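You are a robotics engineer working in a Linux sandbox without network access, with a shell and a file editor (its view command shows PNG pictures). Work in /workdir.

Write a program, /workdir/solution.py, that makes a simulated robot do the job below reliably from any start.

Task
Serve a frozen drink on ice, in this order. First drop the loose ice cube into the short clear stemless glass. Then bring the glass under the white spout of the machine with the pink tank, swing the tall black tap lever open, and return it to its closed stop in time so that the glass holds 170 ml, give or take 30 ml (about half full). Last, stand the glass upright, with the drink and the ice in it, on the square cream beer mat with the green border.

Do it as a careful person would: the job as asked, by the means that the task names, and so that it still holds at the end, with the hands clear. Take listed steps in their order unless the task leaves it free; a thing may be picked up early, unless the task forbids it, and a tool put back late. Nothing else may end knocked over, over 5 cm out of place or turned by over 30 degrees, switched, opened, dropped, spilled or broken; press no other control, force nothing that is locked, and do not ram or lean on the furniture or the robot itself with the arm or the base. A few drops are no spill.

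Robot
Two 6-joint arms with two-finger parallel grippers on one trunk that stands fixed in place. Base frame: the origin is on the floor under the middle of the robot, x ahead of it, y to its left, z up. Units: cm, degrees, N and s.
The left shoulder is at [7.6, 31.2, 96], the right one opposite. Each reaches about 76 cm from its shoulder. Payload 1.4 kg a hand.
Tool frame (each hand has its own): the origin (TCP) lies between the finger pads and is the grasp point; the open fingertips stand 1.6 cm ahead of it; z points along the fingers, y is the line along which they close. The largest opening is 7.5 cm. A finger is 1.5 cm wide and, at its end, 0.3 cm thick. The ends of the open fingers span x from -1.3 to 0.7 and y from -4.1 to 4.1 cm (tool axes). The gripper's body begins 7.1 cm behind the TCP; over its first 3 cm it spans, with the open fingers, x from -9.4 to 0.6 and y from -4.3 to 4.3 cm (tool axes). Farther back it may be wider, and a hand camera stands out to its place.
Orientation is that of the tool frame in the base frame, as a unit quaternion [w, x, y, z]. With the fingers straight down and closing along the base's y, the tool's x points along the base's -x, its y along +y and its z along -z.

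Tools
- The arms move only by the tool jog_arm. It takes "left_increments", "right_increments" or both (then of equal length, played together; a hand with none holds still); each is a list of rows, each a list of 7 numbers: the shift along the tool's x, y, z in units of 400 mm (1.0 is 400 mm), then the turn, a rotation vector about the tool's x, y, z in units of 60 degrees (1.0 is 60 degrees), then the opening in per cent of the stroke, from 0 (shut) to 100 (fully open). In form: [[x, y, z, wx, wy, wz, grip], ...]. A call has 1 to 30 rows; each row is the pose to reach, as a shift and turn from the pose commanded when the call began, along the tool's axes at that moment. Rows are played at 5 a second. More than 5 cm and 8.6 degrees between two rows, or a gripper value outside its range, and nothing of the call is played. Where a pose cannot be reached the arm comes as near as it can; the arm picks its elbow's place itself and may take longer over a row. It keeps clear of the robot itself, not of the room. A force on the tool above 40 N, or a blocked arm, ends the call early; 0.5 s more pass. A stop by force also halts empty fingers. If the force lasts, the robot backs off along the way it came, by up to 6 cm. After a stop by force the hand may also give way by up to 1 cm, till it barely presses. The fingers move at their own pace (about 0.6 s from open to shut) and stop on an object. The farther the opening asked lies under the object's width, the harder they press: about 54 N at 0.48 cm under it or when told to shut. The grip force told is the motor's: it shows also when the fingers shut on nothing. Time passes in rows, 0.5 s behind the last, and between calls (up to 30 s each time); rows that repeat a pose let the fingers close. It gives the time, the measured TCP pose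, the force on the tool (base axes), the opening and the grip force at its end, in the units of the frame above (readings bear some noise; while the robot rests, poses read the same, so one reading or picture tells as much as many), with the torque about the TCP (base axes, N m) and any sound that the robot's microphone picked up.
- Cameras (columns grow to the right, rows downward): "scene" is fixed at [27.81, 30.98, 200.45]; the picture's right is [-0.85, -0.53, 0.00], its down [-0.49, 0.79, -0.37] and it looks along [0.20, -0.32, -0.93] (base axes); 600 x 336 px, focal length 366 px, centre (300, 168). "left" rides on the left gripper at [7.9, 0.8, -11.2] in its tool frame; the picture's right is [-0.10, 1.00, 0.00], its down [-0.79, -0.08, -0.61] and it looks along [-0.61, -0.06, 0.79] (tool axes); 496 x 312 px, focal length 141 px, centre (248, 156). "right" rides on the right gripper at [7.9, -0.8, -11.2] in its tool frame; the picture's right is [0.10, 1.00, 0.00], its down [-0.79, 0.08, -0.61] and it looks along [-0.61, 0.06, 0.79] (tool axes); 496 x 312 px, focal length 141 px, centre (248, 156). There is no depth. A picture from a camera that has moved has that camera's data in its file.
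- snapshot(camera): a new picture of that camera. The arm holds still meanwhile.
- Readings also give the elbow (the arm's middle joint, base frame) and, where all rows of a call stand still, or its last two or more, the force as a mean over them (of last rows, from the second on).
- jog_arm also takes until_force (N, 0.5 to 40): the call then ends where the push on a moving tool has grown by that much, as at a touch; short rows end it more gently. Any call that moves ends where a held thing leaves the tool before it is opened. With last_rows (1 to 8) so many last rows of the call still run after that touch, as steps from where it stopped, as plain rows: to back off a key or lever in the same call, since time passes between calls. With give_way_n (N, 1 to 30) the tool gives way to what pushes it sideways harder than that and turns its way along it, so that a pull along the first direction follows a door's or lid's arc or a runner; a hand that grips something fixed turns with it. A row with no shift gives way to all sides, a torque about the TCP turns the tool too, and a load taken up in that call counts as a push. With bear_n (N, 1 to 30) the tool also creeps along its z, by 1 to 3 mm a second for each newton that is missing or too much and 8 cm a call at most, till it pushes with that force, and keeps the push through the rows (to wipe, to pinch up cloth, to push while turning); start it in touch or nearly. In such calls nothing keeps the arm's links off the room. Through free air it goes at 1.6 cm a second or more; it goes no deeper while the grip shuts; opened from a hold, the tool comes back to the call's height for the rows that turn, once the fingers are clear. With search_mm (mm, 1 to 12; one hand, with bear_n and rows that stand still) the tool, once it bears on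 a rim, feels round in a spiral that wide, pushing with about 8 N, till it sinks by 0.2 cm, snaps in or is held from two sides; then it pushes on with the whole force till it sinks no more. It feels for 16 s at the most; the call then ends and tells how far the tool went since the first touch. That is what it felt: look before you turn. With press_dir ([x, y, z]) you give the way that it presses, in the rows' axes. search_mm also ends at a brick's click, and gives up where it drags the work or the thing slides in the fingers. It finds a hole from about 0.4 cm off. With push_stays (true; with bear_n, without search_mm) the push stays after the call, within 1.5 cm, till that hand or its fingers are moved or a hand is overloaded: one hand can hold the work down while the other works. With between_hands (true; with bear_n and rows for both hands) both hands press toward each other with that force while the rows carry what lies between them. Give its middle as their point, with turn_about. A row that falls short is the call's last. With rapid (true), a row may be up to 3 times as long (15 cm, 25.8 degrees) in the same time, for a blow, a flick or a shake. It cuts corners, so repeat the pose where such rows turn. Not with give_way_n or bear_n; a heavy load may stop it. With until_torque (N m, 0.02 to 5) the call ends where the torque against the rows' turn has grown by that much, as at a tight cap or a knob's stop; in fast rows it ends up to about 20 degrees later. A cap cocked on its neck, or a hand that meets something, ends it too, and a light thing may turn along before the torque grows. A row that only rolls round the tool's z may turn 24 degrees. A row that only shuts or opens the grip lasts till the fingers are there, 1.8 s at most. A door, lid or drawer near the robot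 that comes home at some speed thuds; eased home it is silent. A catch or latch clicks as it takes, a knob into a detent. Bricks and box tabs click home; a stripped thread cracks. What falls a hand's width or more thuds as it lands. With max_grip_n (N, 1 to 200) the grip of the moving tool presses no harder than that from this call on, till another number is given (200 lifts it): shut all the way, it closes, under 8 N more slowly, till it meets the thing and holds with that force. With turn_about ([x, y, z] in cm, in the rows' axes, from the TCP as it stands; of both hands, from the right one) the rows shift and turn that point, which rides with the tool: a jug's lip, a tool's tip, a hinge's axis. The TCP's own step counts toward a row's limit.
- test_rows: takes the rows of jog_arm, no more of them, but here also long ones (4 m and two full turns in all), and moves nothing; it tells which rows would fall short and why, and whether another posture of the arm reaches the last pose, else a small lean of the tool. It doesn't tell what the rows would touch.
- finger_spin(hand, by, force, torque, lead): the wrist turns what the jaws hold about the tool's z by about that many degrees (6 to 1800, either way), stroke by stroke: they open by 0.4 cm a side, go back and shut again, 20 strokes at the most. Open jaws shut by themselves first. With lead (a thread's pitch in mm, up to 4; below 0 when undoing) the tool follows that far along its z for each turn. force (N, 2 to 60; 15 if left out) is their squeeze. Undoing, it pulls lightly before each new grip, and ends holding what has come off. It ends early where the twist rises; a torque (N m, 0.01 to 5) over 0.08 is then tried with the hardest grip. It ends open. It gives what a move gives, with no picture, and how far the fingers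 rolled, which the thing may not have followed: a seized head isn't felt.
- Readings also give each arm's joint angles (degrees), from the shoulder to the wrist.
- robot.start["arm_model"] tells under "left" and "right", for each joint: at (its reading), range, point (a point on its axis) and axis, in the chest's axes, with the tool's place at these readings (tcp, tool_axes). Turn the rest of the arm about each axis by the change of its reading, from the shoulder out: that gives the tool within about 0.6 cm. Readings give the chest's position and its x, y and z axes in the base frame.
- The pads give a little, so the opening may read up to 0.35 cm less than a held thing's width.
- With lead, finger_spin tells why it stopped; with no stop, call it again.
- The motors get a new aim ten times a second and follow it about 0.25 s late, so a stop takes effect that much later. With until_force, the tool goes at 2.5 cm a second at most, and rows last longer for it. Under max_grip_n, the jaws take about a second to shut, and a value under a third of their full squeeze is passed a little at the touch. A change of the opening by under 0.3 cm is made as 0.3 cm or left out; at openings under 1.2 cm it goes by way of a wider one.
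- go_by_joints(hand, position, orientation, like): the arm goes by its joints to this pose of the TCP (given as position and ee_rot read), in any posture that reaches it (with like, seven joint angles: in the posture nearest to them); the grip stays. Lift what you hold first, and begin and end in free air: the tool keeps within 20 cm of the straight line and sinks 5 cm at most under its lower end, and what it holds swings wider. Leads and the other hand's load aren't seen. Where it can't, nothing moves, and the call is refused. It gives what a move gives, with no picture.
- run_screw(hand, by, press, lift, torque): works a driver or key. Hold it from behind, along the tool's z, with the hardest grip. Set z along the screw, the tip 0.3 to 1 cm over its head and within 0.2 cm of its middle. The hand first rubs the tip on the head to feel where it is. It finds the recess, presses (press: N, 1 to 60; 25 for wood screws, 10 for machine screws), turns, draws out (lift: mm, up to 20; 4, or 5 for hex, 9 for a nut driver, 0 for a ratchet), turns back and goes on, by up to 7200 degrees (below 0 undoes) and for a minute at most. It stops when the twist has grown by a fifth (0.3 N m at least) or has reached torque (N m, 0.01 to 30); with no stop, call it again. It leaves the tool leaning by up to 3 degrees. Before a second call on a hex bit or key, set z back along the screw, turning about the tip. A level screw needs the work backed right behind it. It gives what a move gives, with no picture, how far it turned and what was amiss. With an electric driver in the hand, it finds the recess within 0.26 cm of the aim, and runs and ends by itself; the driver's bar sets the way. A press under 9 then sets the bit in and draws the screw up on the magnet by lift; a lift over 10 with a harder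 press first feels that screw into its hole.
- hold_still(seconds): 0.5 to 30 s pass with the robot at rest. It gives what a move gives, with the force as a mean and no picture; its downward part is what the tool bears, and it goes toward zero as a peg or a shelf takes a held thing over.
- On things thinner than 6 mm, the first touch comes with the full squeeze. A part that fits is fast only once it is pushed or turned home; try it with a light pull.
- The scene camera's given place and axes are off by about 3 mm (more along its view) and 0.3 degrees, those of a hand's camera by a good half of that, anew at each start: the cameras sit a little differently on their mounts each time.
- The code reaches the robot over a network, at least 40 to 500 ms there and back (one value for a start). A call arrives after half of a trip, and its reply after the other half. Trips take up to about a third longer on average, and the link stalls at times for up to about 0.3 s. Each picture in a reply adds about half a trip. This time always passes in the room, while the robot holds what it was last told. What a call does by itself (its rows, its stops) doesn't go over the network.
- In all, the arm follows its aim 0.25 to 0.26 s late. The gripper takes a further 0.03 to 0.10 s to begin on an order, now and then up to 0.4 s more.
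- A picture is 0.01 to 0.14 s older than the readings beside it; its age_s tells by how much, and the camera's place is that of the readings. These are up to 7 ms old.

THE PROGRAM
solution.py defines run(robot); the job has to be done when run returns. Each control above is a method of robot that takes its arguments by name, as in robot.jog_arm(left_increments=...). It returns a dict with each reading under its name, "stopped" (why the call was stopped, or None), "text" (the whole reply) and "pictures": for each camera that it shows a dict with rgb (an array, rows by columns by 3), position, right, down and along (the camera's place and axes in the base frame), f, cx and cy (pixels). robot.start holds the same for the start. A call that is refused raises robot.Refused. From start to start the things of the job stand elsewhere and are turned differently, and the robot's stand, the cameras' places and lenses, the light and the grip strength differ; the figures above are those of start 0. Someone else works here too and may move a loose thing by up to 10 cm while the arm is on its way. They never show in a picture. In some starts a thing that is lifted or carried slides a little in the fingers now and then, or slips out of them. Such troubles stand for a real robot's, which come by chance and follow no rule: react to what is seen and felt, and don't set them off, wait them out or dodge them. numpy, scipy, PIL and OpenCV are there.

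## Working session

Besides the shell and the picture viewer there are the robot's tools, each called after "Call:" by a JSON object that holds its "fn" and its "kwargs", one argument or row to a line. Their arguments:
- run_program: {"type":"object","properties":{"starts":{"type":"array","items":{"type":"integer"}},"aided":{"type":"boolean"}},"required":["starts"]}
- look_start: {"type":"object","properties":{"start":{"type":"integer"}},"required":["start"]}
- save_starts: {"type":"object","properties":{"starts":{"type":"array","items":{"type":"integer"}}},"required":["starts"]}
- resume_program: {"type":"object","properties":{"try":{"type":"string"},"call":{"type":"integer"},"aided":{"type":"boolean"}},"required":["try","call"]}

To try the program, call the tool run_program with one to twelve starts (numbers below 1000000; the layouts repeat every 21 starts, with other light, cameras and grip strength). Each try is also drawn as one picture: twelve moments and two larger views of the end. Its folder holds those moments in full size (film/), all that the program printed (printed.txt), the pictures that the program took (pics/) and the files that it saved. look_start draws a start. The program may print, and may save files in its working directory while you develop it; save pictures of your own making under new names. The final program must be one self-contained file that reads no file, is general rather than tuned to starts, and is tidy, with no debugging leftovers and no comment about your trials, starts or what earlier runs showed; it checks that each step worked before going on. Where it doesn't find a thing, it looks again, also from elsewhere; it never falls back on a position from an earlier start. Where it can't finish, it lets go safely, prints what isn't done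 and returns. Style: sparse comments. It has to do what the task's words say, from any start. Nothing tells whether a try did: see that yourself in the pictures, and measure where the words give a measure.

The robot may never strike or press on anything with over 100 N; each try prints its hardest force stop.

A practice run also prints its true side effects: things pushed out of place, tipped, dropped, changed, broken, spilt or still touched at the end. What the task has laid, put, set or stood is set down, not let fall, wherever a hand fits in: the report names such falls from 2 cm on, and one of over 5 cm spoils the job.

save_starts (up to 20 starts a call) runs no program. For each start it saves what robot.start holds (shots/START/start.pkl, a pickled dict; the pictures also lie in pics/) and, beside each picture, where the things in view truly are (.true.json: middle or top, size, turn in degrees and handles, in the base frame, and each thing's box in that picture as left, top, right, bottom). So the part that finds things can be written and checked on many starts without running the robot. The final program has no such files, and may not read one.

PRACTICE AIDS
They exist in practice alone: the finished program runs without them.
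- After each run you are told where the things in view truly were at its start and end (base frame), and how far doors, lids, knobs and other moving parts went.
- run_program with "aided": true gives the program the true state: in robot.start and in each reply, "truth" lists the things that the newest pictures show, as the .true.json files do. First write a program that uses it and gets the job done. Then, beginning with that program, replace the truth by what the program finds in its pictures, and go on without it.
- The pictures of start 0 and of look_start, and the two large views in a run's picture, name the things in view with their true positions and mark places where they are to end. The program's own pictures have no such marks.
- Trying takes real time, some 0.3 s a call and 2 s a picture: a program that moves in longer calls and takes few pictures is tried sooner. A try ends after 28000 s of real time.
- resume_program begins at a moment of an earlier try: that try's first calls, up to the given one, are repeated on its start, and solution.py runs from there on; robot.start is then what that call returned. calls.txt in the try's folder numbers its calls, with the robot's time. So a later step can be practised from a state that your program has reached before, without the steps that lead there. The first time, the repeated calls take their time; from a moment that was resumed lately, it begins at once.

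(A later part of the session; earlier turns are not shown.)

Call:
{"fn": "run_program", "kwargs": {
  "starts": [42,43,44,45,46,47,48,49,50,51,52,53],
  "aided": true
}}

```text
start 42: the program ran to its end; ended at 41 s after 22 calls; force stops 0; side effects: none; picture: runs/009_start42/film.png
truly, at the start (base frame, cm): ice cube middle [46.6, 26.1, 91.2], turned -70.0 degrees; juice glass middle [54.0, -4.7, 94.6], turned -44.0 degrees; beer mat middle [61.4, 15.0, 90.1], turned 112.0 degrees; finished riesling bottle middle [55.0, 50.0, 105.1], turned -90.0 degrees; tongs middle [55.5, 70.3, 91.5], turned 100.0 degrees; wine valve stopper middle [59.7, 38.0, 91.5], turned 90.0 degrees; frozen drink machine chill switch middle [66.3, -31.5, 109.4], turned to -20.0 degrees (shut -20.0, open 20.0); frozen drink machine stir switch middle [66.3, -16.5, 109.4], turned to -20.0 degrees (shut -20.0, open 20.0); lid middle [55.0, 50.0, 119.5], turned -90.0 degrees; wine valve stopper middle [69.7, 38.0, 91.5], turned 90.0 degrees; cutlery cabinet top drawer middle [65.4, 77.5, 74.4], slid to 0.0 (shut 0.0, open 38.0); cup cabinet top drawer middle [63.5, -60.0, 69.2], slid to 0.0 (shut 0.0, open 38.0); frozen drink tap middle [59.2, -24.0, 126.5], turned to -0.0 degrees (shut 0.0, open 35.0)
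truly, at the end (base frame, cm): ice cube middle [46.6, 26.1, 91.2], turned -70.0 degrees; juice glass middle [54.0, -4.7, 94.6], turned -44.0 degrees; beer mat middle [61.4, 15.0, 90.1], turned 112.0 degrees; frozen drink machine stir switch middle [66.3, -16.5, 109.4], turned to -20.0 degrees (shut -20.0, open 20.0); frozen drink machine chill switch middle [66.3, -31.5, 109.4], turned to -20.0 degrees (shut -20.0, open 20.0); finished riesling bottle middle [55.0, 50.0, 105.1], turned -90.0 degrees; wine valve stopper middle [59.7, 38.0, 91.5], turned 90.0 degrees; frozen drink tap middle [59.2, -24.0, 126.5], turned to -0.0 degrees (shut 0.0, open 35.0); lid middle [55.0, 50.0, 119.5], turned -90.0 degrees; frozen drink machine middle [77.0, -24.0, 117.3], turned -90.0 degrees; wine valve stopper middle [69.7, 38.0, 91.5], turned 90.0 degrees
truly, parts that move: frozen drink machine chill switch turns from -20 (shut) to 20 (open) degrees: -20 at the start, -20 to -20 on the way, -20 at the end; frozen drink machine stir switch turns from -20 (shut) to 20 (open) degrees: -20 at the start, -20 to -20 on the way, -20 at the end; cutlery cabinet top drawer slides from 0 (shut) to 380 (open) mm: 0 at the start, 0 to 0 on the way, 0 at the end; cup cabinet top drawer slides from 0 (shut) to 380 (open) mm: 0 at the start, 0 to 0 on the way, 0 at the end; frozen drink tap turns from 0 (shut) to 35 (open) degrees: -0 at the start, -0 to -0 on the way, -0 at the end; wine dispenser red wine button slides from 0 (shut) to 3 (open) mm: -0 at the start, -0 to -0 on the way, -0 at the end; wine vacuum pump head slides from 0 (shut) to 40 (open) mm: 0.2 at the start, 0.2 to 0.2 on the way, 0.2 at the end; soda carbonator head slides from 0 (shut) to 40 (open) mm: 1.2 at the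 start, 1.2 to 1.2 on the way, 1.2 at the end
left [ 39.24  16.72 110.06] [-21.56  61.56  -0.13] delta [-0.14  0.21  0.06] [ 0.44 -0.44 -0.13] w 7.5
right [ 39.26 -16.62 110.06] [21.44 61.69  0.18] delta [-0.12 -0.11  0.06] [-0.56 -0.31  0.18] w 7.5
  look left survey [ 0.89 -4.11  1.89]
  look right survey [ 0.92  0.95 -0.38]
right [ 39.89 -27.07 117.89] [ 5.61 19.55  0.39] delta [ 0.02 -0.03 -0.11] [-0.13  0.5  -0.28] w 7.5
  look right machine [ 0.54  0.62 -0.37]
right [ 46.84 -24.06 125.48] [0.65 0.32 0.49] delta [-0.16 -0.06 -0.52] [0.1  0.95 0.12] w 7.5
  look right lever [ 0.72  0.62 -0.5 ]
right [ 36.18 -29.96 108.36] [-0.1  43.48  0.92] delta [0.18 0.04 0.36] [-0.27 -0.9   0.06] w 7.5
pitch 66
left [ 38.69  26.72 102.59] [-3.71 69.14  0.1 ] delta [ 0.05 -0.14  0.39] [-0.31 -0.97 -0.02] w 7.5
  look left ice1 [ 1.17 -4.28  2.12]
left [44.13 26.19 96.75] [-3.69 70.65  0.16] delta [-0.45 -0.1  -0.02] [-0.61  0.38 -0.13] w 7.5
  look left ice2 [ 1.16 -4.12  2.15]
left [ 39.65  26.71 107.5 ] [-3.26 60.42 -0.21] delta [-0.19 -0.04 -0.5 ] [-0.2   1.29 -0.02] w 7.5
left [ 51.63  17.53 106.72] [-13.13  27.47  -1.71] delta [-0.12 -0.08  0.62] [ 0.03 -0.67 -0.29] w 7.5
  look left mat [ 1.09 -4.02  2.21]
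left [ 33.77  27.44 105.94] [-2.67 65.88  0.1 ] delta [-0.12 -0.12 -0.06] [-0.14 -0.14  0.09] w 7.5
right [ 44.01 -10.12 105.83] [27.9  33.2   0.73] delta [-0.26 -0.29 -0.17] [-0.23  0.82 -0.08] w 7.5
  look right glass1 [ 0.85  0.9  -0.66]
right [ 47.74  -7.98 101.49] [28.19 21.98  0.82] delta [-0.07 -0.02  0.49] [-0.13 -0.11 -0.11] w 7.5
  look right glass2 [ 0.73  1.01 -0.66]

start 43: the program ran to its end; ended at 41 s after 22 calls; force stops 0; side effects: none; picture: runs/009_start43/film.png
truly, at the start (base frame, cm): ice cube middle [64.6, 20.6, 91.2], turned -109.0 degrees; juice glass middle [69.3, -12.5, 94.6], turned -59.0 degrees; beer mat middle [60.4, 3.4, 90.1], turned -115.0 degrees; finished riesling bottle middle [55.0, 40.0, 105.1], turned -90.0 degrees; wine valve stopper middle [62.1, 28.0, 91.5], turned 90.0 degrees; wine valve stopper middle [72.1, 28.0, 91.5], turned 90.0 degrees; tongs middle [55.5, 60.3, 91.5], turned 100.0 degrees; frozen drink machine stir switch middle [66.3, -26.5, 109.4], turned to -20.0 degrees (shut -20.0, open 20.0); frozen drink machine chill switch middle [66.3, -41.5, 109.4], turned to -20.0 degrees (shut -20.0, open 20.0); lid middle [55.0, 40.0, 119.5], turned -90.0 degrees; frozen drink tap middle [59.2, -34.0, 126.5], turned to -0.0 degrees (shut 0.0, open 35.0); mixer cabinet left door middle [48.9, 23.7, 47.0], turned to 0.0 degrees (shut 0.0, open 100.0); mixer cabinet right door middle [48.9, -18.7, 47.0], turned to 0.0 degrees (shut 0.0, open 100.0)
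truly, at the end (base frame, cm): ice cube middle [72.3, 21.8, 91.2], turned -114.0 degrees; juice glass middle [69.3, -12.5, 94.6], turned -59.0 degrees; beer mat middle [60.4, 3.4, 90.1], turned -115.0 degrees; frozen drink machine stir switch middle [66.3, -26.5, 109.4], turned to -20.0 degrees (shut -20.0, open 20.0); finished riesling bottle middle [55.0, 40.0, 105.1], turned -90.0 degrees; frozen drink machine chill switch middle [66.3, -41.5, 109.4], turned to -20.0 degrees (shut -20.0, open 20.0); lid middle [55.0, 40.0, 119.5], turned -90.0 degrees; frozen drink machine middle [77.0, -34.0, 117.3], turned -90.0 degrees; wine valve stopper middle [62.1, 28.0, 91.5], turned 90.0 degrees; frozen drink tap middle [59.2, -34.0, 126.5], turned to -0.0 degrees (shut 0.0, open 35.0); soda carbonator head middle [89.5, -8.0, 120.9], slid to 0.12 (shut 0.0, open 4.0); soda carbonator middle [93.9, -8.0, 108.0], turned -90.0 degrees; wine vacuum pump middle [88.8, 13.0, 111.0], turned -90.0 degrees; wine valve stopper middle [72.1, 28.0, 91.5], turned 90.0 degrees
truly, parts that move: frozen drink machine stir switch turns from -20 (shut) to 20 (open) degrees: -20 at the start, -20 to -20 on the way, -20 at the end; frozen drink machine chill switch turns from -20 (shut) to 20 (open) degrees: -20 at the start, -20 to -20 on the way, -20 at the end; frozen drink tap turns from 0 (shut) to 35 (open) degrees: -0 at the start, -0 to -0 on the way, -0 at the end; mixer cabinet left door turns from 0 (shut) to 100 (open) degrees: 0 at the start, 0 to 0 on the way, 0 at the end; mixer cabinet right door turns from 0 (shut) to 100 (open) degrees: 0 at the start, 0 to 0 on the way, 0 at the end; wine dispenser red wine button slides from 0 (shut) to 3 (open) mm: -0 at the start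, -0 to -0 on the way, -0 at the end; glass froster frost button slides from 0 (shut) to 3 (open) mm: -0 at the start, -0 to -0 on the way, -0 at the end; ice crusher crank turns from 0 (shut) to 360 (open) degrees: -0 at the start, -0 to -0 on the way, -0 at the end
left [ 39.39  16.58 110.03] [-21.81  61.66  -0.2 ] delta [0.01 0.07 0.03] [ 0.19 -0.34 -0.2 ] w 7.5
right [ 39.42 -16.6  110.07] [21.53 61.48 -0.  ] delta [ 0.04 -0.09  0.07] [-0.47 -0.52 -0.  ] w 7.5
  look left survey [ 0.28  2.19 -0.99]
  look right survey [2.06 4.03 0.47]
right [ 39.89 -26.99 117.91] [ 7.31 16.55 -0.17] delta [ 0.02  0.05 -0.09] [ 0.21  0.58 -0.36] w 7.5
  look right machine [1.44 4.09 0.89]
right [ 46.89 -33.94 125.58] [ 1.35 -3.39 -0.93] delta [-0.11  0.06 -0.42] [-0.05  0.68  0.01] w 7.5
  look right lever [1.5  3.99 2.  ]
right [ 36.14 -30.1  108.39] [ 2.69 40.22 -0.74] delta [ 0.14 -0.1   0.39] [ 0.23 -0.8  -0.31] w 7.5
pitch 54
left [ 56.65  21.83 102.46] [-9.6  51.51  0.68] delta [-0.05 -0.04  0.26] [ 0.14 -0.3  -0.14] w 7.5
  look left ice1 [ 0.83  2.27 -0.47]
left [61.39 20.9  96.53] [-9.39 51.72  0.59] delta [-0.31 -0.17  0.28] [-0.41 -0.   -0.36] w 7.5
  look left ice2 [ 0.4   2.52 -1.  ]
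left [ 39.88  24.56 108.06] [-9.57 52.24  0.73] delta [ 0.31 -0.05  0.06] [ 0.11 -0.24 -0.19] w 7.5
left [ 51.06   7.94 105.94] [-25.92  21.98   1.06] delta [-0.36  0.15 -0.16] [ 0.16  0.5  -0.02] w 7.5
  look left mat [ 0.22  2.48 -0.5 ]
left [ 33.88  27.37 105.93] [-5.17 59.49  0.22] delta [-0.01 -0.19 -0.07] [ 0.16 -0.04 -0.21] w 7.5
right [ 58.37 -15.62 106.01] [17.57 29.23 -0.97] delta [-0.33 -0.19  0.01] [-0.2   0.21 -0.04] w 7.5
  look right glass1 [1.69 4.21 0.66]
right [ 62.52 -14.55 101.73] [17.05 18.58 -0.51] delta [-0.03 -0.18  0.73] [-0.22 -0.21 -0.49] w 7.5
  look right glass2 [1.67 4.25 0.75]

start 44: the program ran to its end; ended at 48 s after 22 calls; force stops 0; side effects: none; picture: runs/009_start44/film.png
truly, at the start (base frame, cm): ice cube middle [50.9, 15.0, 91.2], turned 158.0 degrees; juice glass middle [49.6, -3.6, 94.6], turned -113.0 degrees; beer mat middle [60.9, 14.2, 90.1], turned 58.0 degrees; finished riesling bottle middle [55.0, 45.0, 105.1], turned -90.0 degrees; frozen drink machine stir switch middle [66.3, -21.5, 109.4], turned to -20.0 degrees (shut -20.0, open 20.0); lid middle [55.0, 45.0, 119.5], turned -90.0 degrees; tongs middle [55.5, 65.3, 91.5], turned 100.0 degrees; mixer cabinet left door middle [48.9, 28.7, 47.0], turned to 0.0 degrees (shut 0.0, open 100.0); frozen drink tap middle [59.2, -29.0, 126.5], turned to -0.0 degrees (shut 0.0, open 35.0)
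truly, at the end (base frame, cm): ice cube middle [50.9, 15.0, 91.2], turned 158.0 degrees; juice glass middle [49.6, -3.6, 94.6], turned -113.0 degrees; beer mat middle [60.9, 14.2, 90.1], turned 58.0 degrees; wine valve stopper middle [48.4, 33.0, 91.5], turned 90.0 degrees; frozen drink machine stir switch middle [66.3, -21.5, 109.4], turned to -20.0 degrees (shut -20.0, open 20.0); finished riesling bottle middle [55.0, 45.0, 105.1], turned -90.0 degrees; wine valve stopper middle [58.4, 33.0, 91.5], turned 90.0 degrees; lid middle [55.0, 45.0, 119.5], turned -90.0 degrees; frozen drink tap middle [59.2, -29.0, 126.5], turned to -0.0 degrees (shut 0.0, open 35.0); frozen drink machine chill switch middle [66.3, -36.5, 109.4], turned to -20.0 degrees (shut -20.0, open 20.0); soda carbonator head middle [75.8, -3.0, 120.9], slid to 0.12 (shut 0.0, open 4.0); soda carbonator middle [80.2, -3.0, 108.0], turned -90.0 degrees; glass froster frost button middle [74.4, 41.0, 115.2], slid to -0.0 (shut 0.0, open 0.3)
truly, parts that move: frozen drink machine stir switch turns from -20 (shut) to 20 (open) degrees: -20 at the start, -20 to -20 on the way, -20 at the end; mixer cabinet left door turns from 0 (shut) to 100 (open) degrees: 0 at the start, 0 to 0 on the way, 0 at the end; frozen drink tap turns from 0 (shut) to 35 (open) degrees: -0 at the start, -0 to -0 on the way, -0 at the end; soda carbonator head slides from 0 (shut) to 40 (open) mm: 1.2 at the start, 1.2 to 1.2 on the way, 1.2 at the end; glass froster frost button slides from 0 (shut) to 3 (open) mm: -0 at the start, -0 to -0 on the way, -0 at the end; frozen drink machine chill switch turns from -20 (shut) to 20 (open) degrees: -20 at the start, -20 to -20 on the way, -20 at the end; wine dispenser red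 wine button slides from 0 (shut) to 3 (open) mm: -0 at the start, -0 to -0 on the way, -0 at the end; wine vacuum pump head slides from 0 (shut) to 40 (open) mm: 0.2 at the start, 0.2 to 0.2 on the way, 0.2 at the end
left [ 39.33  16.68 110.02] [-21.76  61.7    0.01] delta [-0.05  0.17  0.02] [ 0.24 -0.3   0.01] w 7.49
right [ 39.24 -16.72 110.02] [21.64 61.59 -0.01] delta [-0.14 -0.21  0.02] [-0.36 -0.41 -0.01] w 7.49
  look left survey [ 0.44 -2.15 -1.56]
  look right survey [0.53 1.74 0.98]
right [ 39.82 -27.03 118.  ] [ 5.76 18.88 -1.02] delta [-0.05  0.01  0.  ] [-0.06  0.62 -0.27] w 7.49
  look right machine [0.03 1.71 0.88]
right [ 46.91 -28.77 125.67] [ 0.4  -1.13 -0.9 ] delta [-0.09  0.23 -0.33] [ 0.38  0.58 -0.01] w 7.49
  look right lever [-0.07  1.58  0.94]
right [ 36.21 -29.98 108.51] [ 0.56 42.46 -1.  ] delta [0.21 0.02 0.51] [-0.04 -0.96 -0.28] w 7.49
pitch 66
left [ 43.2   17.42 102.3 ] [-19.76  67.93   0.93] delta [-0.11 -0.11  0.1 ] [-0.02 -0.23 -0.08] w 7.49
  look left ice1 [ 0.53 -2.07 -1.46]
left [48.45 15.63 96.92] [-19.83  68.54   1.07] delta [-0.52 -0.01  0.15] [-0.23  0.47  0.01] w 7.49
  look left ice2 [ 0.61 -2.03 -1.45]
left [ 38.38  19.19 107.96] [-19.36  57.29   1.13] delta [ 0.13 -0.04 -0.04] [-0.02  0.26 -0.18] w 7.49
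left [ 51.09  16.81 106.58] [-16.34  25.71   1.45] delta [-0.2  -0.16  0.48] [-0.23 -0.31 -0.12] w 7.49
  look left mat [ 0.6  -2.02 -1.2 ]
left [ 33.9  27.5 106. ] [-5.88 63.54  1.03] delta [ 0.01 -0.06  0.  ] [-0.08 -0.49 -0.05] w 7.49
right [ 40.08  -9.46 106.38] [31.59 31.26 -0.89] delta [-0.11 -0.16  0.38] [-0.05 -0.16 -0.06] w 7.49
  look right glass1 [0.41 1.96 0.75]
right [ 43.63  -7.16 101.56] [31.83 20.86 -0.67] delta [0.02 0.07 0.56] [-0.02 -0.18 -0.13] w 7.49
  look right glass2 [0.23 1.95 0.6 ]

start 45: the program ran to its end; ended at 46 s after 22 calls; force stops 0; side effects: none; picture: runs/009_start45/film.png
truly, at the start (base frame, cm): ice cube middle [48.5, 15.5, 91.2], turned -65.0 degrees; juice glass middle [49.6, 3.8, 94.6], turned 86.0 degrees; beer mat middle [64.8, 1.0, 90.1], turned 44.0 degrees; wine valve stopper middle [56.0, 37.4, 91.5], turned 90.0 degrees; wine valve stopper middle [66.0, 37.4, 91.5], turned 90.0 degrees; finished riesling bottle middle [55.0, 55.0, 105.1], turned -90.0 degrees; frozen drink machine chill switch middle [66.3, -26.5, 109.4], turned to -20.0 degrees (shut -20.0, open 20.0); frozen drink machine stir switch middle [66.3, -11.5, 109.4], turned to -20.0 degrees (shut -20.0, open 20.0); cup cabinet top drawer middle [63.5, -55.0, 69.2], slid to 0.0 (shut 0.0, open 38.0); wine dispenser red wine button middle [67.3, -45.5, 113.8], slid to -0.0 (shut 0.0, open 0.3); mixer cabinet left door middle [48.9, 38.7, 47.0], turned to 0.0 degrees (shut 0.0, open 100.0); frozen drink tap middle [59.2, -19.0, 126.5], turned to -0.0 degrees (shut 0.0, open 35.0)
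truly, at the end (base frame, cm): ice cube middle [48.5, 15.5, 91.2], turned -65.0 degrees; juice glass middle [49.6, 3.8, 94.6], turned 86.0 degrees; beer mat middle [64.8, 1.0, 90.1], turned 44.0 degrees; frozen drink machine stir switch middle [66.3, -11.5, 109.4], turned to -20.0 degrees (shut -20.0, open 20.0); wine valve stopper middle [56.0, 37.4, 91.5], turned 90.0 degrees; frozen drink tap middle [59.2, -19.0, 126.5], turned to -0.0 degrees (shut 0.0, open 35.0); finished riesling bottle middle [55.0, 55.0, 105.1], turned -90.0 degrees; frozen drink machine chill switch middle [66.3, -26.5, 109.4], turned to -20.0 degrees (shut -20.0, open 20.0); wine valve stopper middle [66.0, 37.4, 91.5], turned 90.0 degrees; lid middle [55.0, 55.0, 119.5], turned -90.0 degrees; frozen drink machine middle [77.0, -19.0, 117.3], turned -90.0 degrees; soda carbonator head middle [83.4, 1.4, 120.9], slid to 0.12 (shut 0.0, open 4.0)
truly, parts that move: frozen drink machine chill switch turns from -20 (shut) to 20 (open) degrees: -20 at the start, -20 to -20 on the way, -20 at the end; frozen drink machine stir switch turns from -20 (shut) to 20 (open) degrees: -20 at the start, -20 to -20 on the way, -20 at the end; cup cabinet top drawer slides from 0 (shut) to 380 (open) mm: 0 at the start, 0 to 0 on the way, 0 at the end; wine dispenser red wine button slides from 0 (shut) to 3 (open) mm: -0 at the start, -0 to -0 on the way, -0 at the end; mixer cabinet left door turns from 0 (shut) to 100 (open) degrees: 0 at the start, 0 to 0 on the way, 0 at the end; frozen drink tap turns from 0 (shut) to 35 (open) degrees: -0 at the start, -0 to -0 on the way, -0 at the end; wine dispenser size dial turns from 0 (shut) to 120 (open) degrees: 60 at the start, 60 to 60 on the way, 60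 at the end; soda carbonator head slides from 0 (shut) to 40 (open) mm: 1.2 at the start, 1.2 to 1.2 on the way, 1.2 at the end
left [ 39.34  16.62 110.03] [-21.75  61.49   0.06] delta [-0.04  0.11  0.03] [ 0.25 -0.51  0.06] w 7.51
right [ 39.29 -16.61 110.06] [21.33 61.8   0.23] delta [-0.09 -0.1   0.06] [-0.67 -0.2   0.23] w 7.51
  look left survey [0.91 1.75 0.12]
  look right survey [0.49 0.4  1.37]
right [ 39.95 -26.96 117.97] [ 5.86 20.19 -1.02] delta [ 0.08  0.08 -0.03] [-0.07  0.58  0.1 ] w 7.51
  look right machine [0.1  0.31 1.37]
right [ 46.89 -19.19 125.61] [ 0.49  0.33 -1.46] delta [-0.11 -0.19 -0.39] [ 0.4   0.64 -0.09] w 7.51
  look right lever [0.19 0.29 1.04]
right [ 36.15 -29.98 108.39] [ 0.6  43.85 -0.63] delta [0.15 0.02 0.39] [-0.27 -0.87 -0.03] w 7.51
pitch 66
left [ 40.71  17.95 102.2 ] [-18.66  63.74   0.58] delta [-0.22 -0.13  0.  ] [-0.31 -0.5  -0.2 ] w 7.51
  look left ice1 [0.88 2.05 0.38]
left [46.07 16.11 96.83] [-18.63  64.22   0.61] delta [-0.51 -0.05  0.06] [-0.5   0.28 -0.03] w 7.51
  look left ice2 [0.75 2.04 0.34]
left [ 38.15  19.   107.88] [-18.22  53.46   0.2 ] delta [-0.03 -0.02 -0.12] [-0.1  0.5 -0.2] w 7.51
left [ 55.52   5.61 106.01] [-25.41  22.5    0.03] delta [-0.31  0.19 -0.09] [0.01 0.54 0.05] w 7.51
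  look left mat [0.73 2.19 0.77]
left [ 33.78  27.4  105.88] [-4.06 59.73 -0.09] delta [-0.11 -0.16 -0.12] [-0.09 -0.08 -0.35] w 7.51
right [ 40.52  -3.23 105.84] [38.56 33.63 -0.53] delta [-0.39 -0.29 -0.16] [0.04 0.92 0.24] w 7.51
  look right glass1 [0.45 0.58 1.05]
right [ 43.99  -0.49 101.58] [38.39 21.99 -0.72] delta [-0.08 -0.    0.58] [-0.21 -0.43  0.07] w 7.51
  look right glass2 [0.42 0.65 0.96]

start 46: the program ran to its end; ended at 50 s after 22 calls; force stops 0; side effects: none; picture: runs/009_start46/film.png
truly, at the start (base frame, cm): ice cube middle [62.6, 27.1, 91.2], turned 142.0 degrees; juice glass middle [55.1, 15.5, 94.6], turned -145.0 degrees; beer mat middle [69.4, 18.1, 90.1], turned 105.0 degrees; wine valve stopper middle [60.1, 43.0, 91.5], turned 90.0 degrees; finished riesling bottle middle [55.0, 55.0, 105.1], turned -90.0 degrees; wine valve stopper middle [70.1, 43.0, 91.5], turned 90.0 degrees; frozen drink machine stir switch middle [66.3, -11.5, 109.4], turned to -20.0 degrees (shut -20.0, open 20.0); cup cabinet top drawer middle [63.5, -55.0, 69.2], slid to 0.0 (shut 0.0, open 38.0); lid middle [55.0, 55.0, 119.5], turned -90.0 degrees; mixer cabinet left door middle [48.9, 38.7, 47.0], turned to 0.0 degrees (shut 0.0, open 100.0); frozen drink tap middle [59.2, -19.0, 126.5], turned to -0.0 degrees (shut 0.0, open 35.0)
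truly, at the end (base frame, cm): ice cube middle [62.6, 27.1, 91.2], turned 142.0 degrees; juice glass middle [55.1, 15.5, 94.6], turned -145.0 degrees; beer mat middle [69.4, 18.1, 90.1], turned 105.0 degrees; frozen drink machine stir switch middle [66.3, -11.5, 109.4], turned to -20.0 degrees (shut -20.0, open 20.0); wine valve stopper middle [60.1, 43.0, 91.5], turned 90.0 degrees; finished riesling bottle middle [55.0, 55.0, 105.1], turned -90.0 degrees; lid middle [55.0, 55.0, 119.5], turned -90.0 degrees; wine valve stopper middle [70.1, 43.0, 91.5], turned 90.0 degrees; frozen drink tap middle [59.2, -19.0, 126.5], turned to -0.0 degrees (shut 0.0, open 35.0); frozen drink machine chill switch middle [66.3, -26.5, 109.4], turned to -20.0 degrees (shut -20.0, open 20.0); soda carbonator head middle [87.5, 7.0, 120.9], slid to 0.12 (shut 0.0, open 4.0)
truly, parts that move: frozen drink machine stir switch turns from -20 (shut) to 20 (open) degrees: -20 at the start, -20 to -20 on the way, -20 at the end; cup cabinet top drawer slides from 0 (shut) to 380 (open) mm: 0 at the start, 0 to 0 on the way, 0 at the end; mixer cabinet left door turns from 0 (shut) to 100 (open) degrees: 0 at the start, 0 to 0 on the way, 0 at the end; frozen drink tap turns from 0 (shut) to 35 (open) degrees: -0 at the start, -0 to -0 on the way, -0 at the end; wine dispenser red wine button slides from 0 (shut) to 3 (open) mm: -0 at the start, -0 to -0 on the way, -0 at the end; wine dispenser size dial turns from 0 (shut) to 120 (open) degrees: 60 at the start, 60 to 60 on the way, 60 at the end; frozen drink machine chill switch turns from -20 (shut) to 20 (open) degrees: -20 at the start, -20 to -20 on the way, -20 at the end; wine vacuum pump head slides from 0 (shut) to 40 (open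) mm: 0.2 at the start, 0.2 to 0.2 on the way, 0.2 at the end
left [ 39.4   16.69 110.03] [-21.42  61.93  -0.11] delta [0.02 0.18 0.03] [ 0.58 -0.07 -0.11] w 7.49
right [ 39.13 -16.75 110.05] [21.58 61.79  0.28] delta [-0.25 -0.24  0.05] [-0.42 -0.21  0.28] w 7.49
  look left survey [ 0.83 -2.34  0.1 ]
  look right survey [ 0.91  1.87 -2.94]
right [ 39.88 -27.04 117.89] [ 4.92 18.61  2.53] delta [ 0.01 -0.   -0.11] [ 0.02  0.51 -0.55] w 7.49
  look right machine [ 0.75  1.37 -3.03]
right [ 46.78 -19.26 125.51] [ 0.74 -0.51  3.16] delta [-0.22 -0.26 -0.49] [-0.05  0.88  0.14] w 7.49
  look right lever [ 0.85  1.19 -4.04]
right [ 36.45 -29.96 108.33] [-2.14 42.57  3.69] delta [0.45 0.04 0.33] [ 0.09 -1.25  0.21] w 7.49
pitch 60
left [ 54.52  27.29 102.54] [-2.33 61.63  0.59] delta [-0.09 -0.22  0.34] [ 0.11 -0.7  -0.09] w 7.49
  look left ice1 [ 0.63 -2.42 -0.1 ]
left [59.92 27.21 97.16] [-2.53 62.11  0.75] delta [-0.18 -0.02  0.63] [ 0.18 -0.31  0.15] w 7.49
  look left ice2 [ 0.63 -1.9  -0.11]
left [ 40.3   28.29 108.03] [-2.63 56.66  0.79] delta [0.34 0.03 0.03] [ 0.04 -0.24  0.21] w 7.49
left [ 59.27  20.   106.07] [-10.03  26.17   0.17] delta [-0.3   0.06 -0.03] [ 0.08  0.28 -0.2 ] w 7.49
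  look left mat [ 0.75 -1.91  0.35]
left [ 33.66  27.47 106.01] [-4.57 63.76  0.59] delta [-0.23 -0.09  0.01] [-0.22 -0.15  0.08] w 7.49
right [ 46.78   7.7  106.06] [41.32 32.17  4.01] delta [-0.25 -0.32  0.06] [-0.05  0.37  0.14] w 7.49
  look right glass1 [ 1.44  2.22 -3.61]
right [ 49.7   10.71 101.7 ] [42.73 20.04  3.96] delta [-0.27 -0.03  0.7 ] [-0.08 -0.7   0.07] w 7.49
  look right glass2 [ 1.02  2.14 -3.73]

start 47: the program ran to its end; ended at 38 s after 22 calls; force stops 0; side effects: none; picture: runs/009_start47/film.png
truly, at the start (base frame, cm): ice cube middle [62.7, 31.4, 91.2], turned -81.0 degrees; juice glass middle [65.2, -4.3, 94.6], turned 149.0 degrees; beer mat middle [57.5, 22.4, 90.1], turned -73.0 degrees; wine valve stopper middle [56.0, 41.1, 91.5], turned 90.0 degrees; finished riesling bottle middle [55.0, 50.0, 105.1], turned -90.0 degrees; wine valve stopper middle [66.0, 41.1, 91.5], turned 90.0 degrees; tongs middle [55.5, 70.3, 91.5], turned 100.0 degrees; cup cabinet top drawer middle [63.5, -60.0, 69.2], slid to 0.0 (shut 0.0, open 38.0); frozen drink tap middle [59.2, -24.0, 126.5], turned to -0.0 degrees (shut 0.0, open 35.0); mixer cabinet left door middle [48.9, 33.7, 47.0], turned to 0.0 degrees (shut 0.0, open 100.0)
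truly, at the end (base frame, cm): ice cube middle [62.7, 31.4, 91.2], turned -81.0 degrees; juice glass middle [55.2, -4.9, 94.6], turned 149.0 degrees; beer mat middle [57.5, 22.4, 90.1], turned -73.0 degrees; frozen drink machine stir switch middle [66.3, -16.5, 109.4], turned to -20.0 degrees (shut -20.0, open 20.0); frozen drink machine chill switch middle [66.3, -31.5, 109.4], turned to -20.0 degrees (shut -20.0, open 20.0); frozen drink tap middle [59.2, -24.0, 126.5], turned to -0.0 degrees (shut 0.0, open 35.0); wine valve stopper middle [56.0, 41.1, 91.5], turned 90.0 degrees; frozen drink machine middle [77.0, -24.0, 117.3], turned -90.0 degrees; finished riesling bottle middle [55.0, 50.0, 105.1], turned -90.0 degrees; soda carbonator head middle [83.4, 5.1, 120.9], slid to 0.12 (shut 0.0, open 4.0); lid middle [55.0, 50.0, 119.5], turned -90.0 degrees; soda carbonator middle [87.8, 5.1, 108.0], turned -90.0 degrees; wine valve stopper middle [66.0, 41.1, 91.5], turned 90.0 degrees; soda carbonator gas button middle [91.2, 5.1, 126.2], slid to -0.0 (shut 0.0, open 0.3)
truly, parts that move: cup cabinet top drawer slides from 0 (shut) to 380 (open) mm: 0 at the start, 0 to 0 on the way, 0 at the end; frozen drink tap turns from 0 (shut) to 35 (open) degrees: -0 at the start, -0 to -0 on the way, -0 at the end; mixer cabinet left door turns from 0 (shut) to 100 (open) degrees: 0 at the start, 0 to 0 on the way, 0 at the end; frozen drink machine chill switch turns from -20 (shut) to 20 (open) degrees: -20 at the start, -20 to -20 on the way, -20 at the end; frozen drink machine stir switch turns from -20 (shut) to 20 (open) degrees: -20 at the start, -20 to -20 on the way, -20 at the end; wine dispenser red wine button slides from 0 (shut) to 3 (open) mm: -0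 at the start, -0 to -0 on the way, -0 at the end; glass froster frost button slides from 0 (shut) to 3 (open) mm: -0 at the start, -0 to -0 on the way, -0 at the end; wine vacuum pump head slides from 0 (shut) to 40 (open) mm: 0.2 at the start, 0.2 to 0.2 on the way, 0.2 at the end
left [ 39.26  16.63 110.02] [-21.81  61.66  -0.2 ] delta [-0.12  0.12  0.02] [ 0.19 -0.34 -0.2 ] w 7.5
right [ 39.29 -16.63 110.07] [21.52 61.83  0.07] delta [-0.09 -0.12  0.07] [-0.48 -0.17  0.07] w 7.5
  look left survey [ 1.05 -4.09  1.91]
  look right survey [-0.87 -2.26  0.56]
right [ 39.84 -26.88 117.9 ] [ 4.39 22.71 -0.85] delta [-0.03  0.16 -0.1 ] [-0.01  0.46 -0.02] w 7.5
  look right machine [-1.06 -2.4   0.35]
right [ 46.76 -24.22 125.6 ] [-1.21  3.08 -0.28] delta [-0.24 -0.22 -0.4 ] [-0.16  0.68  0.1 ] w 7.5
  look right lever [-0.88 -2.32  0.75]
right [ 36.17 -29.99 108.58] [-0.09 45.95 -0.83] delta [0.17 0.01 0.58] [-0.02 -1.37  0.32] w 7.5
pitch 60
left [ 54.58  31.12 102.93] [ 3.31 62.93  0.03] delta [-0.12 -0.08  0.73] [-0.28 -1.17 -0.  ] w 7.5
  look left ice1 [ 1.3  -3.99  1.84]
left [59.58 31.23 96.41] [ 3.31 65.15  0.09] delta [-0.62 -0.11 -0.12] [-0.34  1.16 -0.19] w 7.5
  look left ice2 [ 1.92 -8.76  2.25]
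STOP None ["left hand out of reach, approached as far as the arm can: row 3 (row 3: the arm can't take that pose from this posture; short by 1.9 cm and 1.0 degrees)"]
left [58.6  31.2  98.46] [ 3.56 65.15  0.16] delta [0. 0. 0.] [0. 0. 0.] w 7.5
left [ 47.07  23.94 105.47] [-5.36 34.3  -1.06] delta [-0.54  0.08 -0.63] [0.28 1.52 0.  ] w 7.5
  look left mat [ 1.12 -0.04  2.09]
left [ 33.68  27.42 106.22] [-2.56 61.63  0.17] delta [-0.21 -0.14  0.22] [ 0.08 -0.42  0.17] w 7.5
right [ 54.6   -8.8  105.87] [23.06 35.77 -1.06] delta [-0.51 -0.12 -0.13] [-0.1   0.46  0.05] w 7.5
  look right glass1 [-0.84 -2.05  0.12]
right [ 58.7   -7.06 101.85] [22.98 24.51 -0.52] delta [-0.08  0.03  0.85] [ 0.23 -0.53 -0.07] w 7.5
  look right glass2 [-0.96 -2.06  0.06]

start 48: the program ran to its end; ended at 48 s after 22 calls; force stops 0; side effects: none; picture: runs/009_start48/film.png
truly, at the start (base frame, cm): ice cube middle [54.1, 10.6, 91.2], turned 45.0 degrees; juice glass middle [54.8, 3.1, 94.6], turned -91.0 degrees; beer mat middle [67.7, 10.6, 90.1], turned -89.0 degrees; wine valve stopper middle [56.0, 28.4, 91.5], turned 90.0 degrees; finished riesling bottle middle [55.0, 45.0, 105.1], turned -90.0 degrees; wine valve stopper middle [66.0, 28.4, 91.5], turned 90.0 degrees; frozen drink machine stir switch middle [66.3, -21.5, 109.4], turned to -20.0 degrees (shut -20.0, open 20.0); lid middle [55.0, 45.0, 119.5], turned -90.0 degrees; tongs middle [55.5, 65.3, 91.5], turned 100.0 degrees; mixer cabinet left door middle [48.9, 28.7, 47.0], turned to 0.0 degrees (shut 0.0, open 100.0); frozen drink tap middle [59.2, -29.0, 126.5], turned to -0.0 degrees (shut 0.0, open 35.0)
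truly, at the end (base frame, cm): ice cube middle [54.1, 10.6, 91.2], turned 45.0 degrees; juice glass middle [54.8, 3.1, 94.6], turned -91.0 degrees; beer mat middle [67.7, 10.6, 90.1], turned -89.0 degrees; wine valve stopper middle [56.0, 28.4, 91.5], turned 90.0 degrees; finished riesling bottle middle [55.0, 45.0, 105.1], turned -90.0 degrees; frozen drink machine stir switch middle [66.3, -21.5, 109.4], turned to -20.0 degrees (shut -20.0, open 20.0); lid middle [55.0, 45.0, 119.5], turned -90.0 degrees; wine valve stopper middle [66.0, 28.4, 91.5], turned 90.0 degrees; frozen drink tap middle [59.2, -29.0, 126.5], turned to -0.0 degrees (shut 0.0, open 35.0); soda carbonator head middle [83.4, -7.6, 120.9], slid to 0.12 (shut 0.0, open 4.0); frozen drink machine chill switch middle [66.3, -36.5, 109.4], turned to -20.0 degrees (shut -20.0, open 20.0); soda carbonator middle [87.8, -7.6, 108.0], turned -90.0 degrees
truly, parts that move: frozen drink machine stir switch turns from -20 (shut) to 20 (open) degrees: -20 at the start, -20 to -20 on the way, -20 at the end; mixer cabinet left door turns from 0 (shut) to 100 (open) degrees: 0 at the start, 0 to 0 on the way, 0 at the end; frozen drink tap turns from 0 (shut) to 35 (open) degrees: -0 at the start, -0 to -0 on the way, -0 at the end; frozen drink machine chill switch turns from -20 (shut) to 20 (open) degrees: -20 at the start, -20 to -20 on the way, -20 at the end; wine dispenser red wine button slides from 0 (shut) to 3 (open) mm: -0 at the start, -0 to -0 on the way, -0 at the end; soda carbonator head slides from 0 (shut) to 40 (open) mm: 1.2 at the start, 1.2 to 1.2 on the way, 1.2 at the end; glass froster frost button slides from 0 (shut) to 3 (open) mm: -0 at the start, -0 to -0 on the way, -0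 at the end; wine vacuum pump head slides from 0 (shut) to 40 (open) mm: 0.2 at the start, 0.2 to 0.2 on the way, 0.2 at the end
left [ 39.39  16.66 110.03] [-21.5   61.85   0.04] delta [0.01 0.15 0.03] [ 0.5  -0.15  0.04] w 7.5
right [ 39.27 -16.6  110.22] [21.63 61.75  0.5 ] delta [-0.11 -0.09  0.22] [-0.37 -0.25  0.5 ] w 7.5
  look left survey [ 0.84 -1.13  1.26]
  look right survey [ 1.95 -1.1  -1.  ]
right [ 39.73 -26.99 117.95] [ 6.6  21.49  1.34] delta [-0.14  0.05 -0.05] [ 0.13  0.42 -0.28] w 7.5
  look right machine [ 1.32 -1.11 -0.95]
right [ 46.97 -28.79 125.5 ] [1.85 1.76 1.08] delta [-0.03  0.21 -0.5 ] [0.54 0.66 0.11] w 7.5
  look right lever [ 1.1  -1.21 -0.64]
right [ 36.1  -29.91 108.44] [ 0.38 44.96  1.21] delta [0.1  0.09 0.44] [ 0.07 -1.24 -0.03] w 7.5
pitch 66
left [ 46.49  13.64 102.43] [-20.56  66.45   0.17] delta [-0.19  0.05  0.23] [-0.09 -0.68 -0.11] w 7.5
  look left ice1 [ 1.03 -1.11  1.43]
left [51.76 11.43 97.03] [-20.64  67.29   0.15] delta [-0.45  0.07  0.26] [-0.4   0.19 -0.23] w 7.5
  look left ice2 [ 0.95 -0.96  1.42]
left [ 37.55  17.39 107.8 ] [-20.19  56.6    0.05] delta [ 0.02  0.11 -0.2 ] [0.07 0.64 0.07] w 7.5
left [ 57.65  13.73 105.96] [-15.96  25.69  -0.98] delta [-0.51  0.13 -0.14] [ 0.05  0.72 -0.08] w 7.5
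  look left mat [ 0.98 -0.93  1.8 ]
left [ 33.9   27.56 105.95] [-2.72 62.57 -0.04] delta [ 0.01  0.   -0.05] [ 0.23 -0.36 -0.08] w 7.5
right [ 45.48  -3.29 105.99] [34.59 34.67  1.36] delta [-0.22 -0.22 -0.01] [-0.12  0.47  0.21] w 7.5
  look right glass1 [ 1.75 -0.72 -1.23]
right [ 48.97  -0.94 101.69] [35.34 23.15  1.57] delta [-0.04 -0.11  0.69] [ 0.08 -0.55 -0.25] w 7.5
  look right glass2 [ 1.38 -0.91 -1.36]

start 49: the program ran to its end; ended at 43 s after 22 calls; force stops 0; side effects: none; picture: runs/009_start49/film.png
truly, at the start (base frame, cm): ice cube middle [50.5, 21.2, 91.2], turned 78.0 degrees; juice glass middle [54.3, 1.6, 94.6], turned 22.0 degrees; beer mat middle [67.4, 18.1, 90.1], turned 177.0 degrees; finished riesling bottle middle [55.0, 50.0, 105.1], turned -90.0 degrees; frozen drink machine chill switch middle [66.3, -31.5, 109.4], turned to -20.0 degrees (shut -20.0, open 20.0); frozen drink machine stir switch middle [66.3, -16.5, 109.4], turned to -20.0 degrees (shut -20.0, open 20.0); lid middle [55.0, 50.0, 119.5], turned -90.0 degrees; tongs middle [55.5, 70.3, 91.5], turned 100.0 degrees; cup cabinet top drawer middle [63.5, -60.0, 69.2], slid to 0.0 (shut 0.0, open 38.0); frozen drink tap middle [59.2, -24.0, 126.5], turned to -0.0 degrees (shut 0.0, open 35.0); mixer cabinet left door middle [48.9, 33.7, 47.0], turned to 0.0 degrees (shut 0.0, open 100.0)
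truly, at the end (base frame, cm): ice cube middle [50.5, 21.2, 91.2], turned 78.0 degrees; juice glass middle [54.3, 1.6, 94.6], turned 22.0 degrees; beer mat middle [67.4, 18.1, 90.1], turned 177.0 degrees; wine valve stopper middle [47.4, 38.0, 91.5], turned 90.0 degrees; frozen drink machine stir switch middle [66.3, -16.5, 109.4], turned to -20.0 degrees (shut -20.0, open 20.0); wine valve stopper middle [57.4, 38.0, 91.5], turned 90.0 degrees; finished riesling bottle middle [55.0, 50.0, 105.1], turned -90.0 degrees; soda carbonator head middle [74.8, 2.0, 120.9], slid to 0.12 (shut 0.0, open 4.0); lid middle [55.0, 50.0, 119.5], turned -90.0 degrees; frozen drink tap middle [59.2, -24.0, 126.5], turned to -0.0 degrees (shut 0.0, open 35.0); frozen drink machine chill switch middle [66.3, -31.5, 109.4], turned to -20.0 degrees (shut -20.0, open 20.0); soda carbonator middle [79.2, 2.0, 108.0], turned -90.0 degrees; frozen drink machine middle [77.0, -24.0, 117.3], turned -90.0 degrees; soda carbonator gas button middle [82.6, 2.0, 126.2], slid to -0.0 (shut 0.0, open 0.3); glass froster frost button middle [73.4, 46.0, 115.2], slid to -0.0 (shut 0.0, open 0.3)
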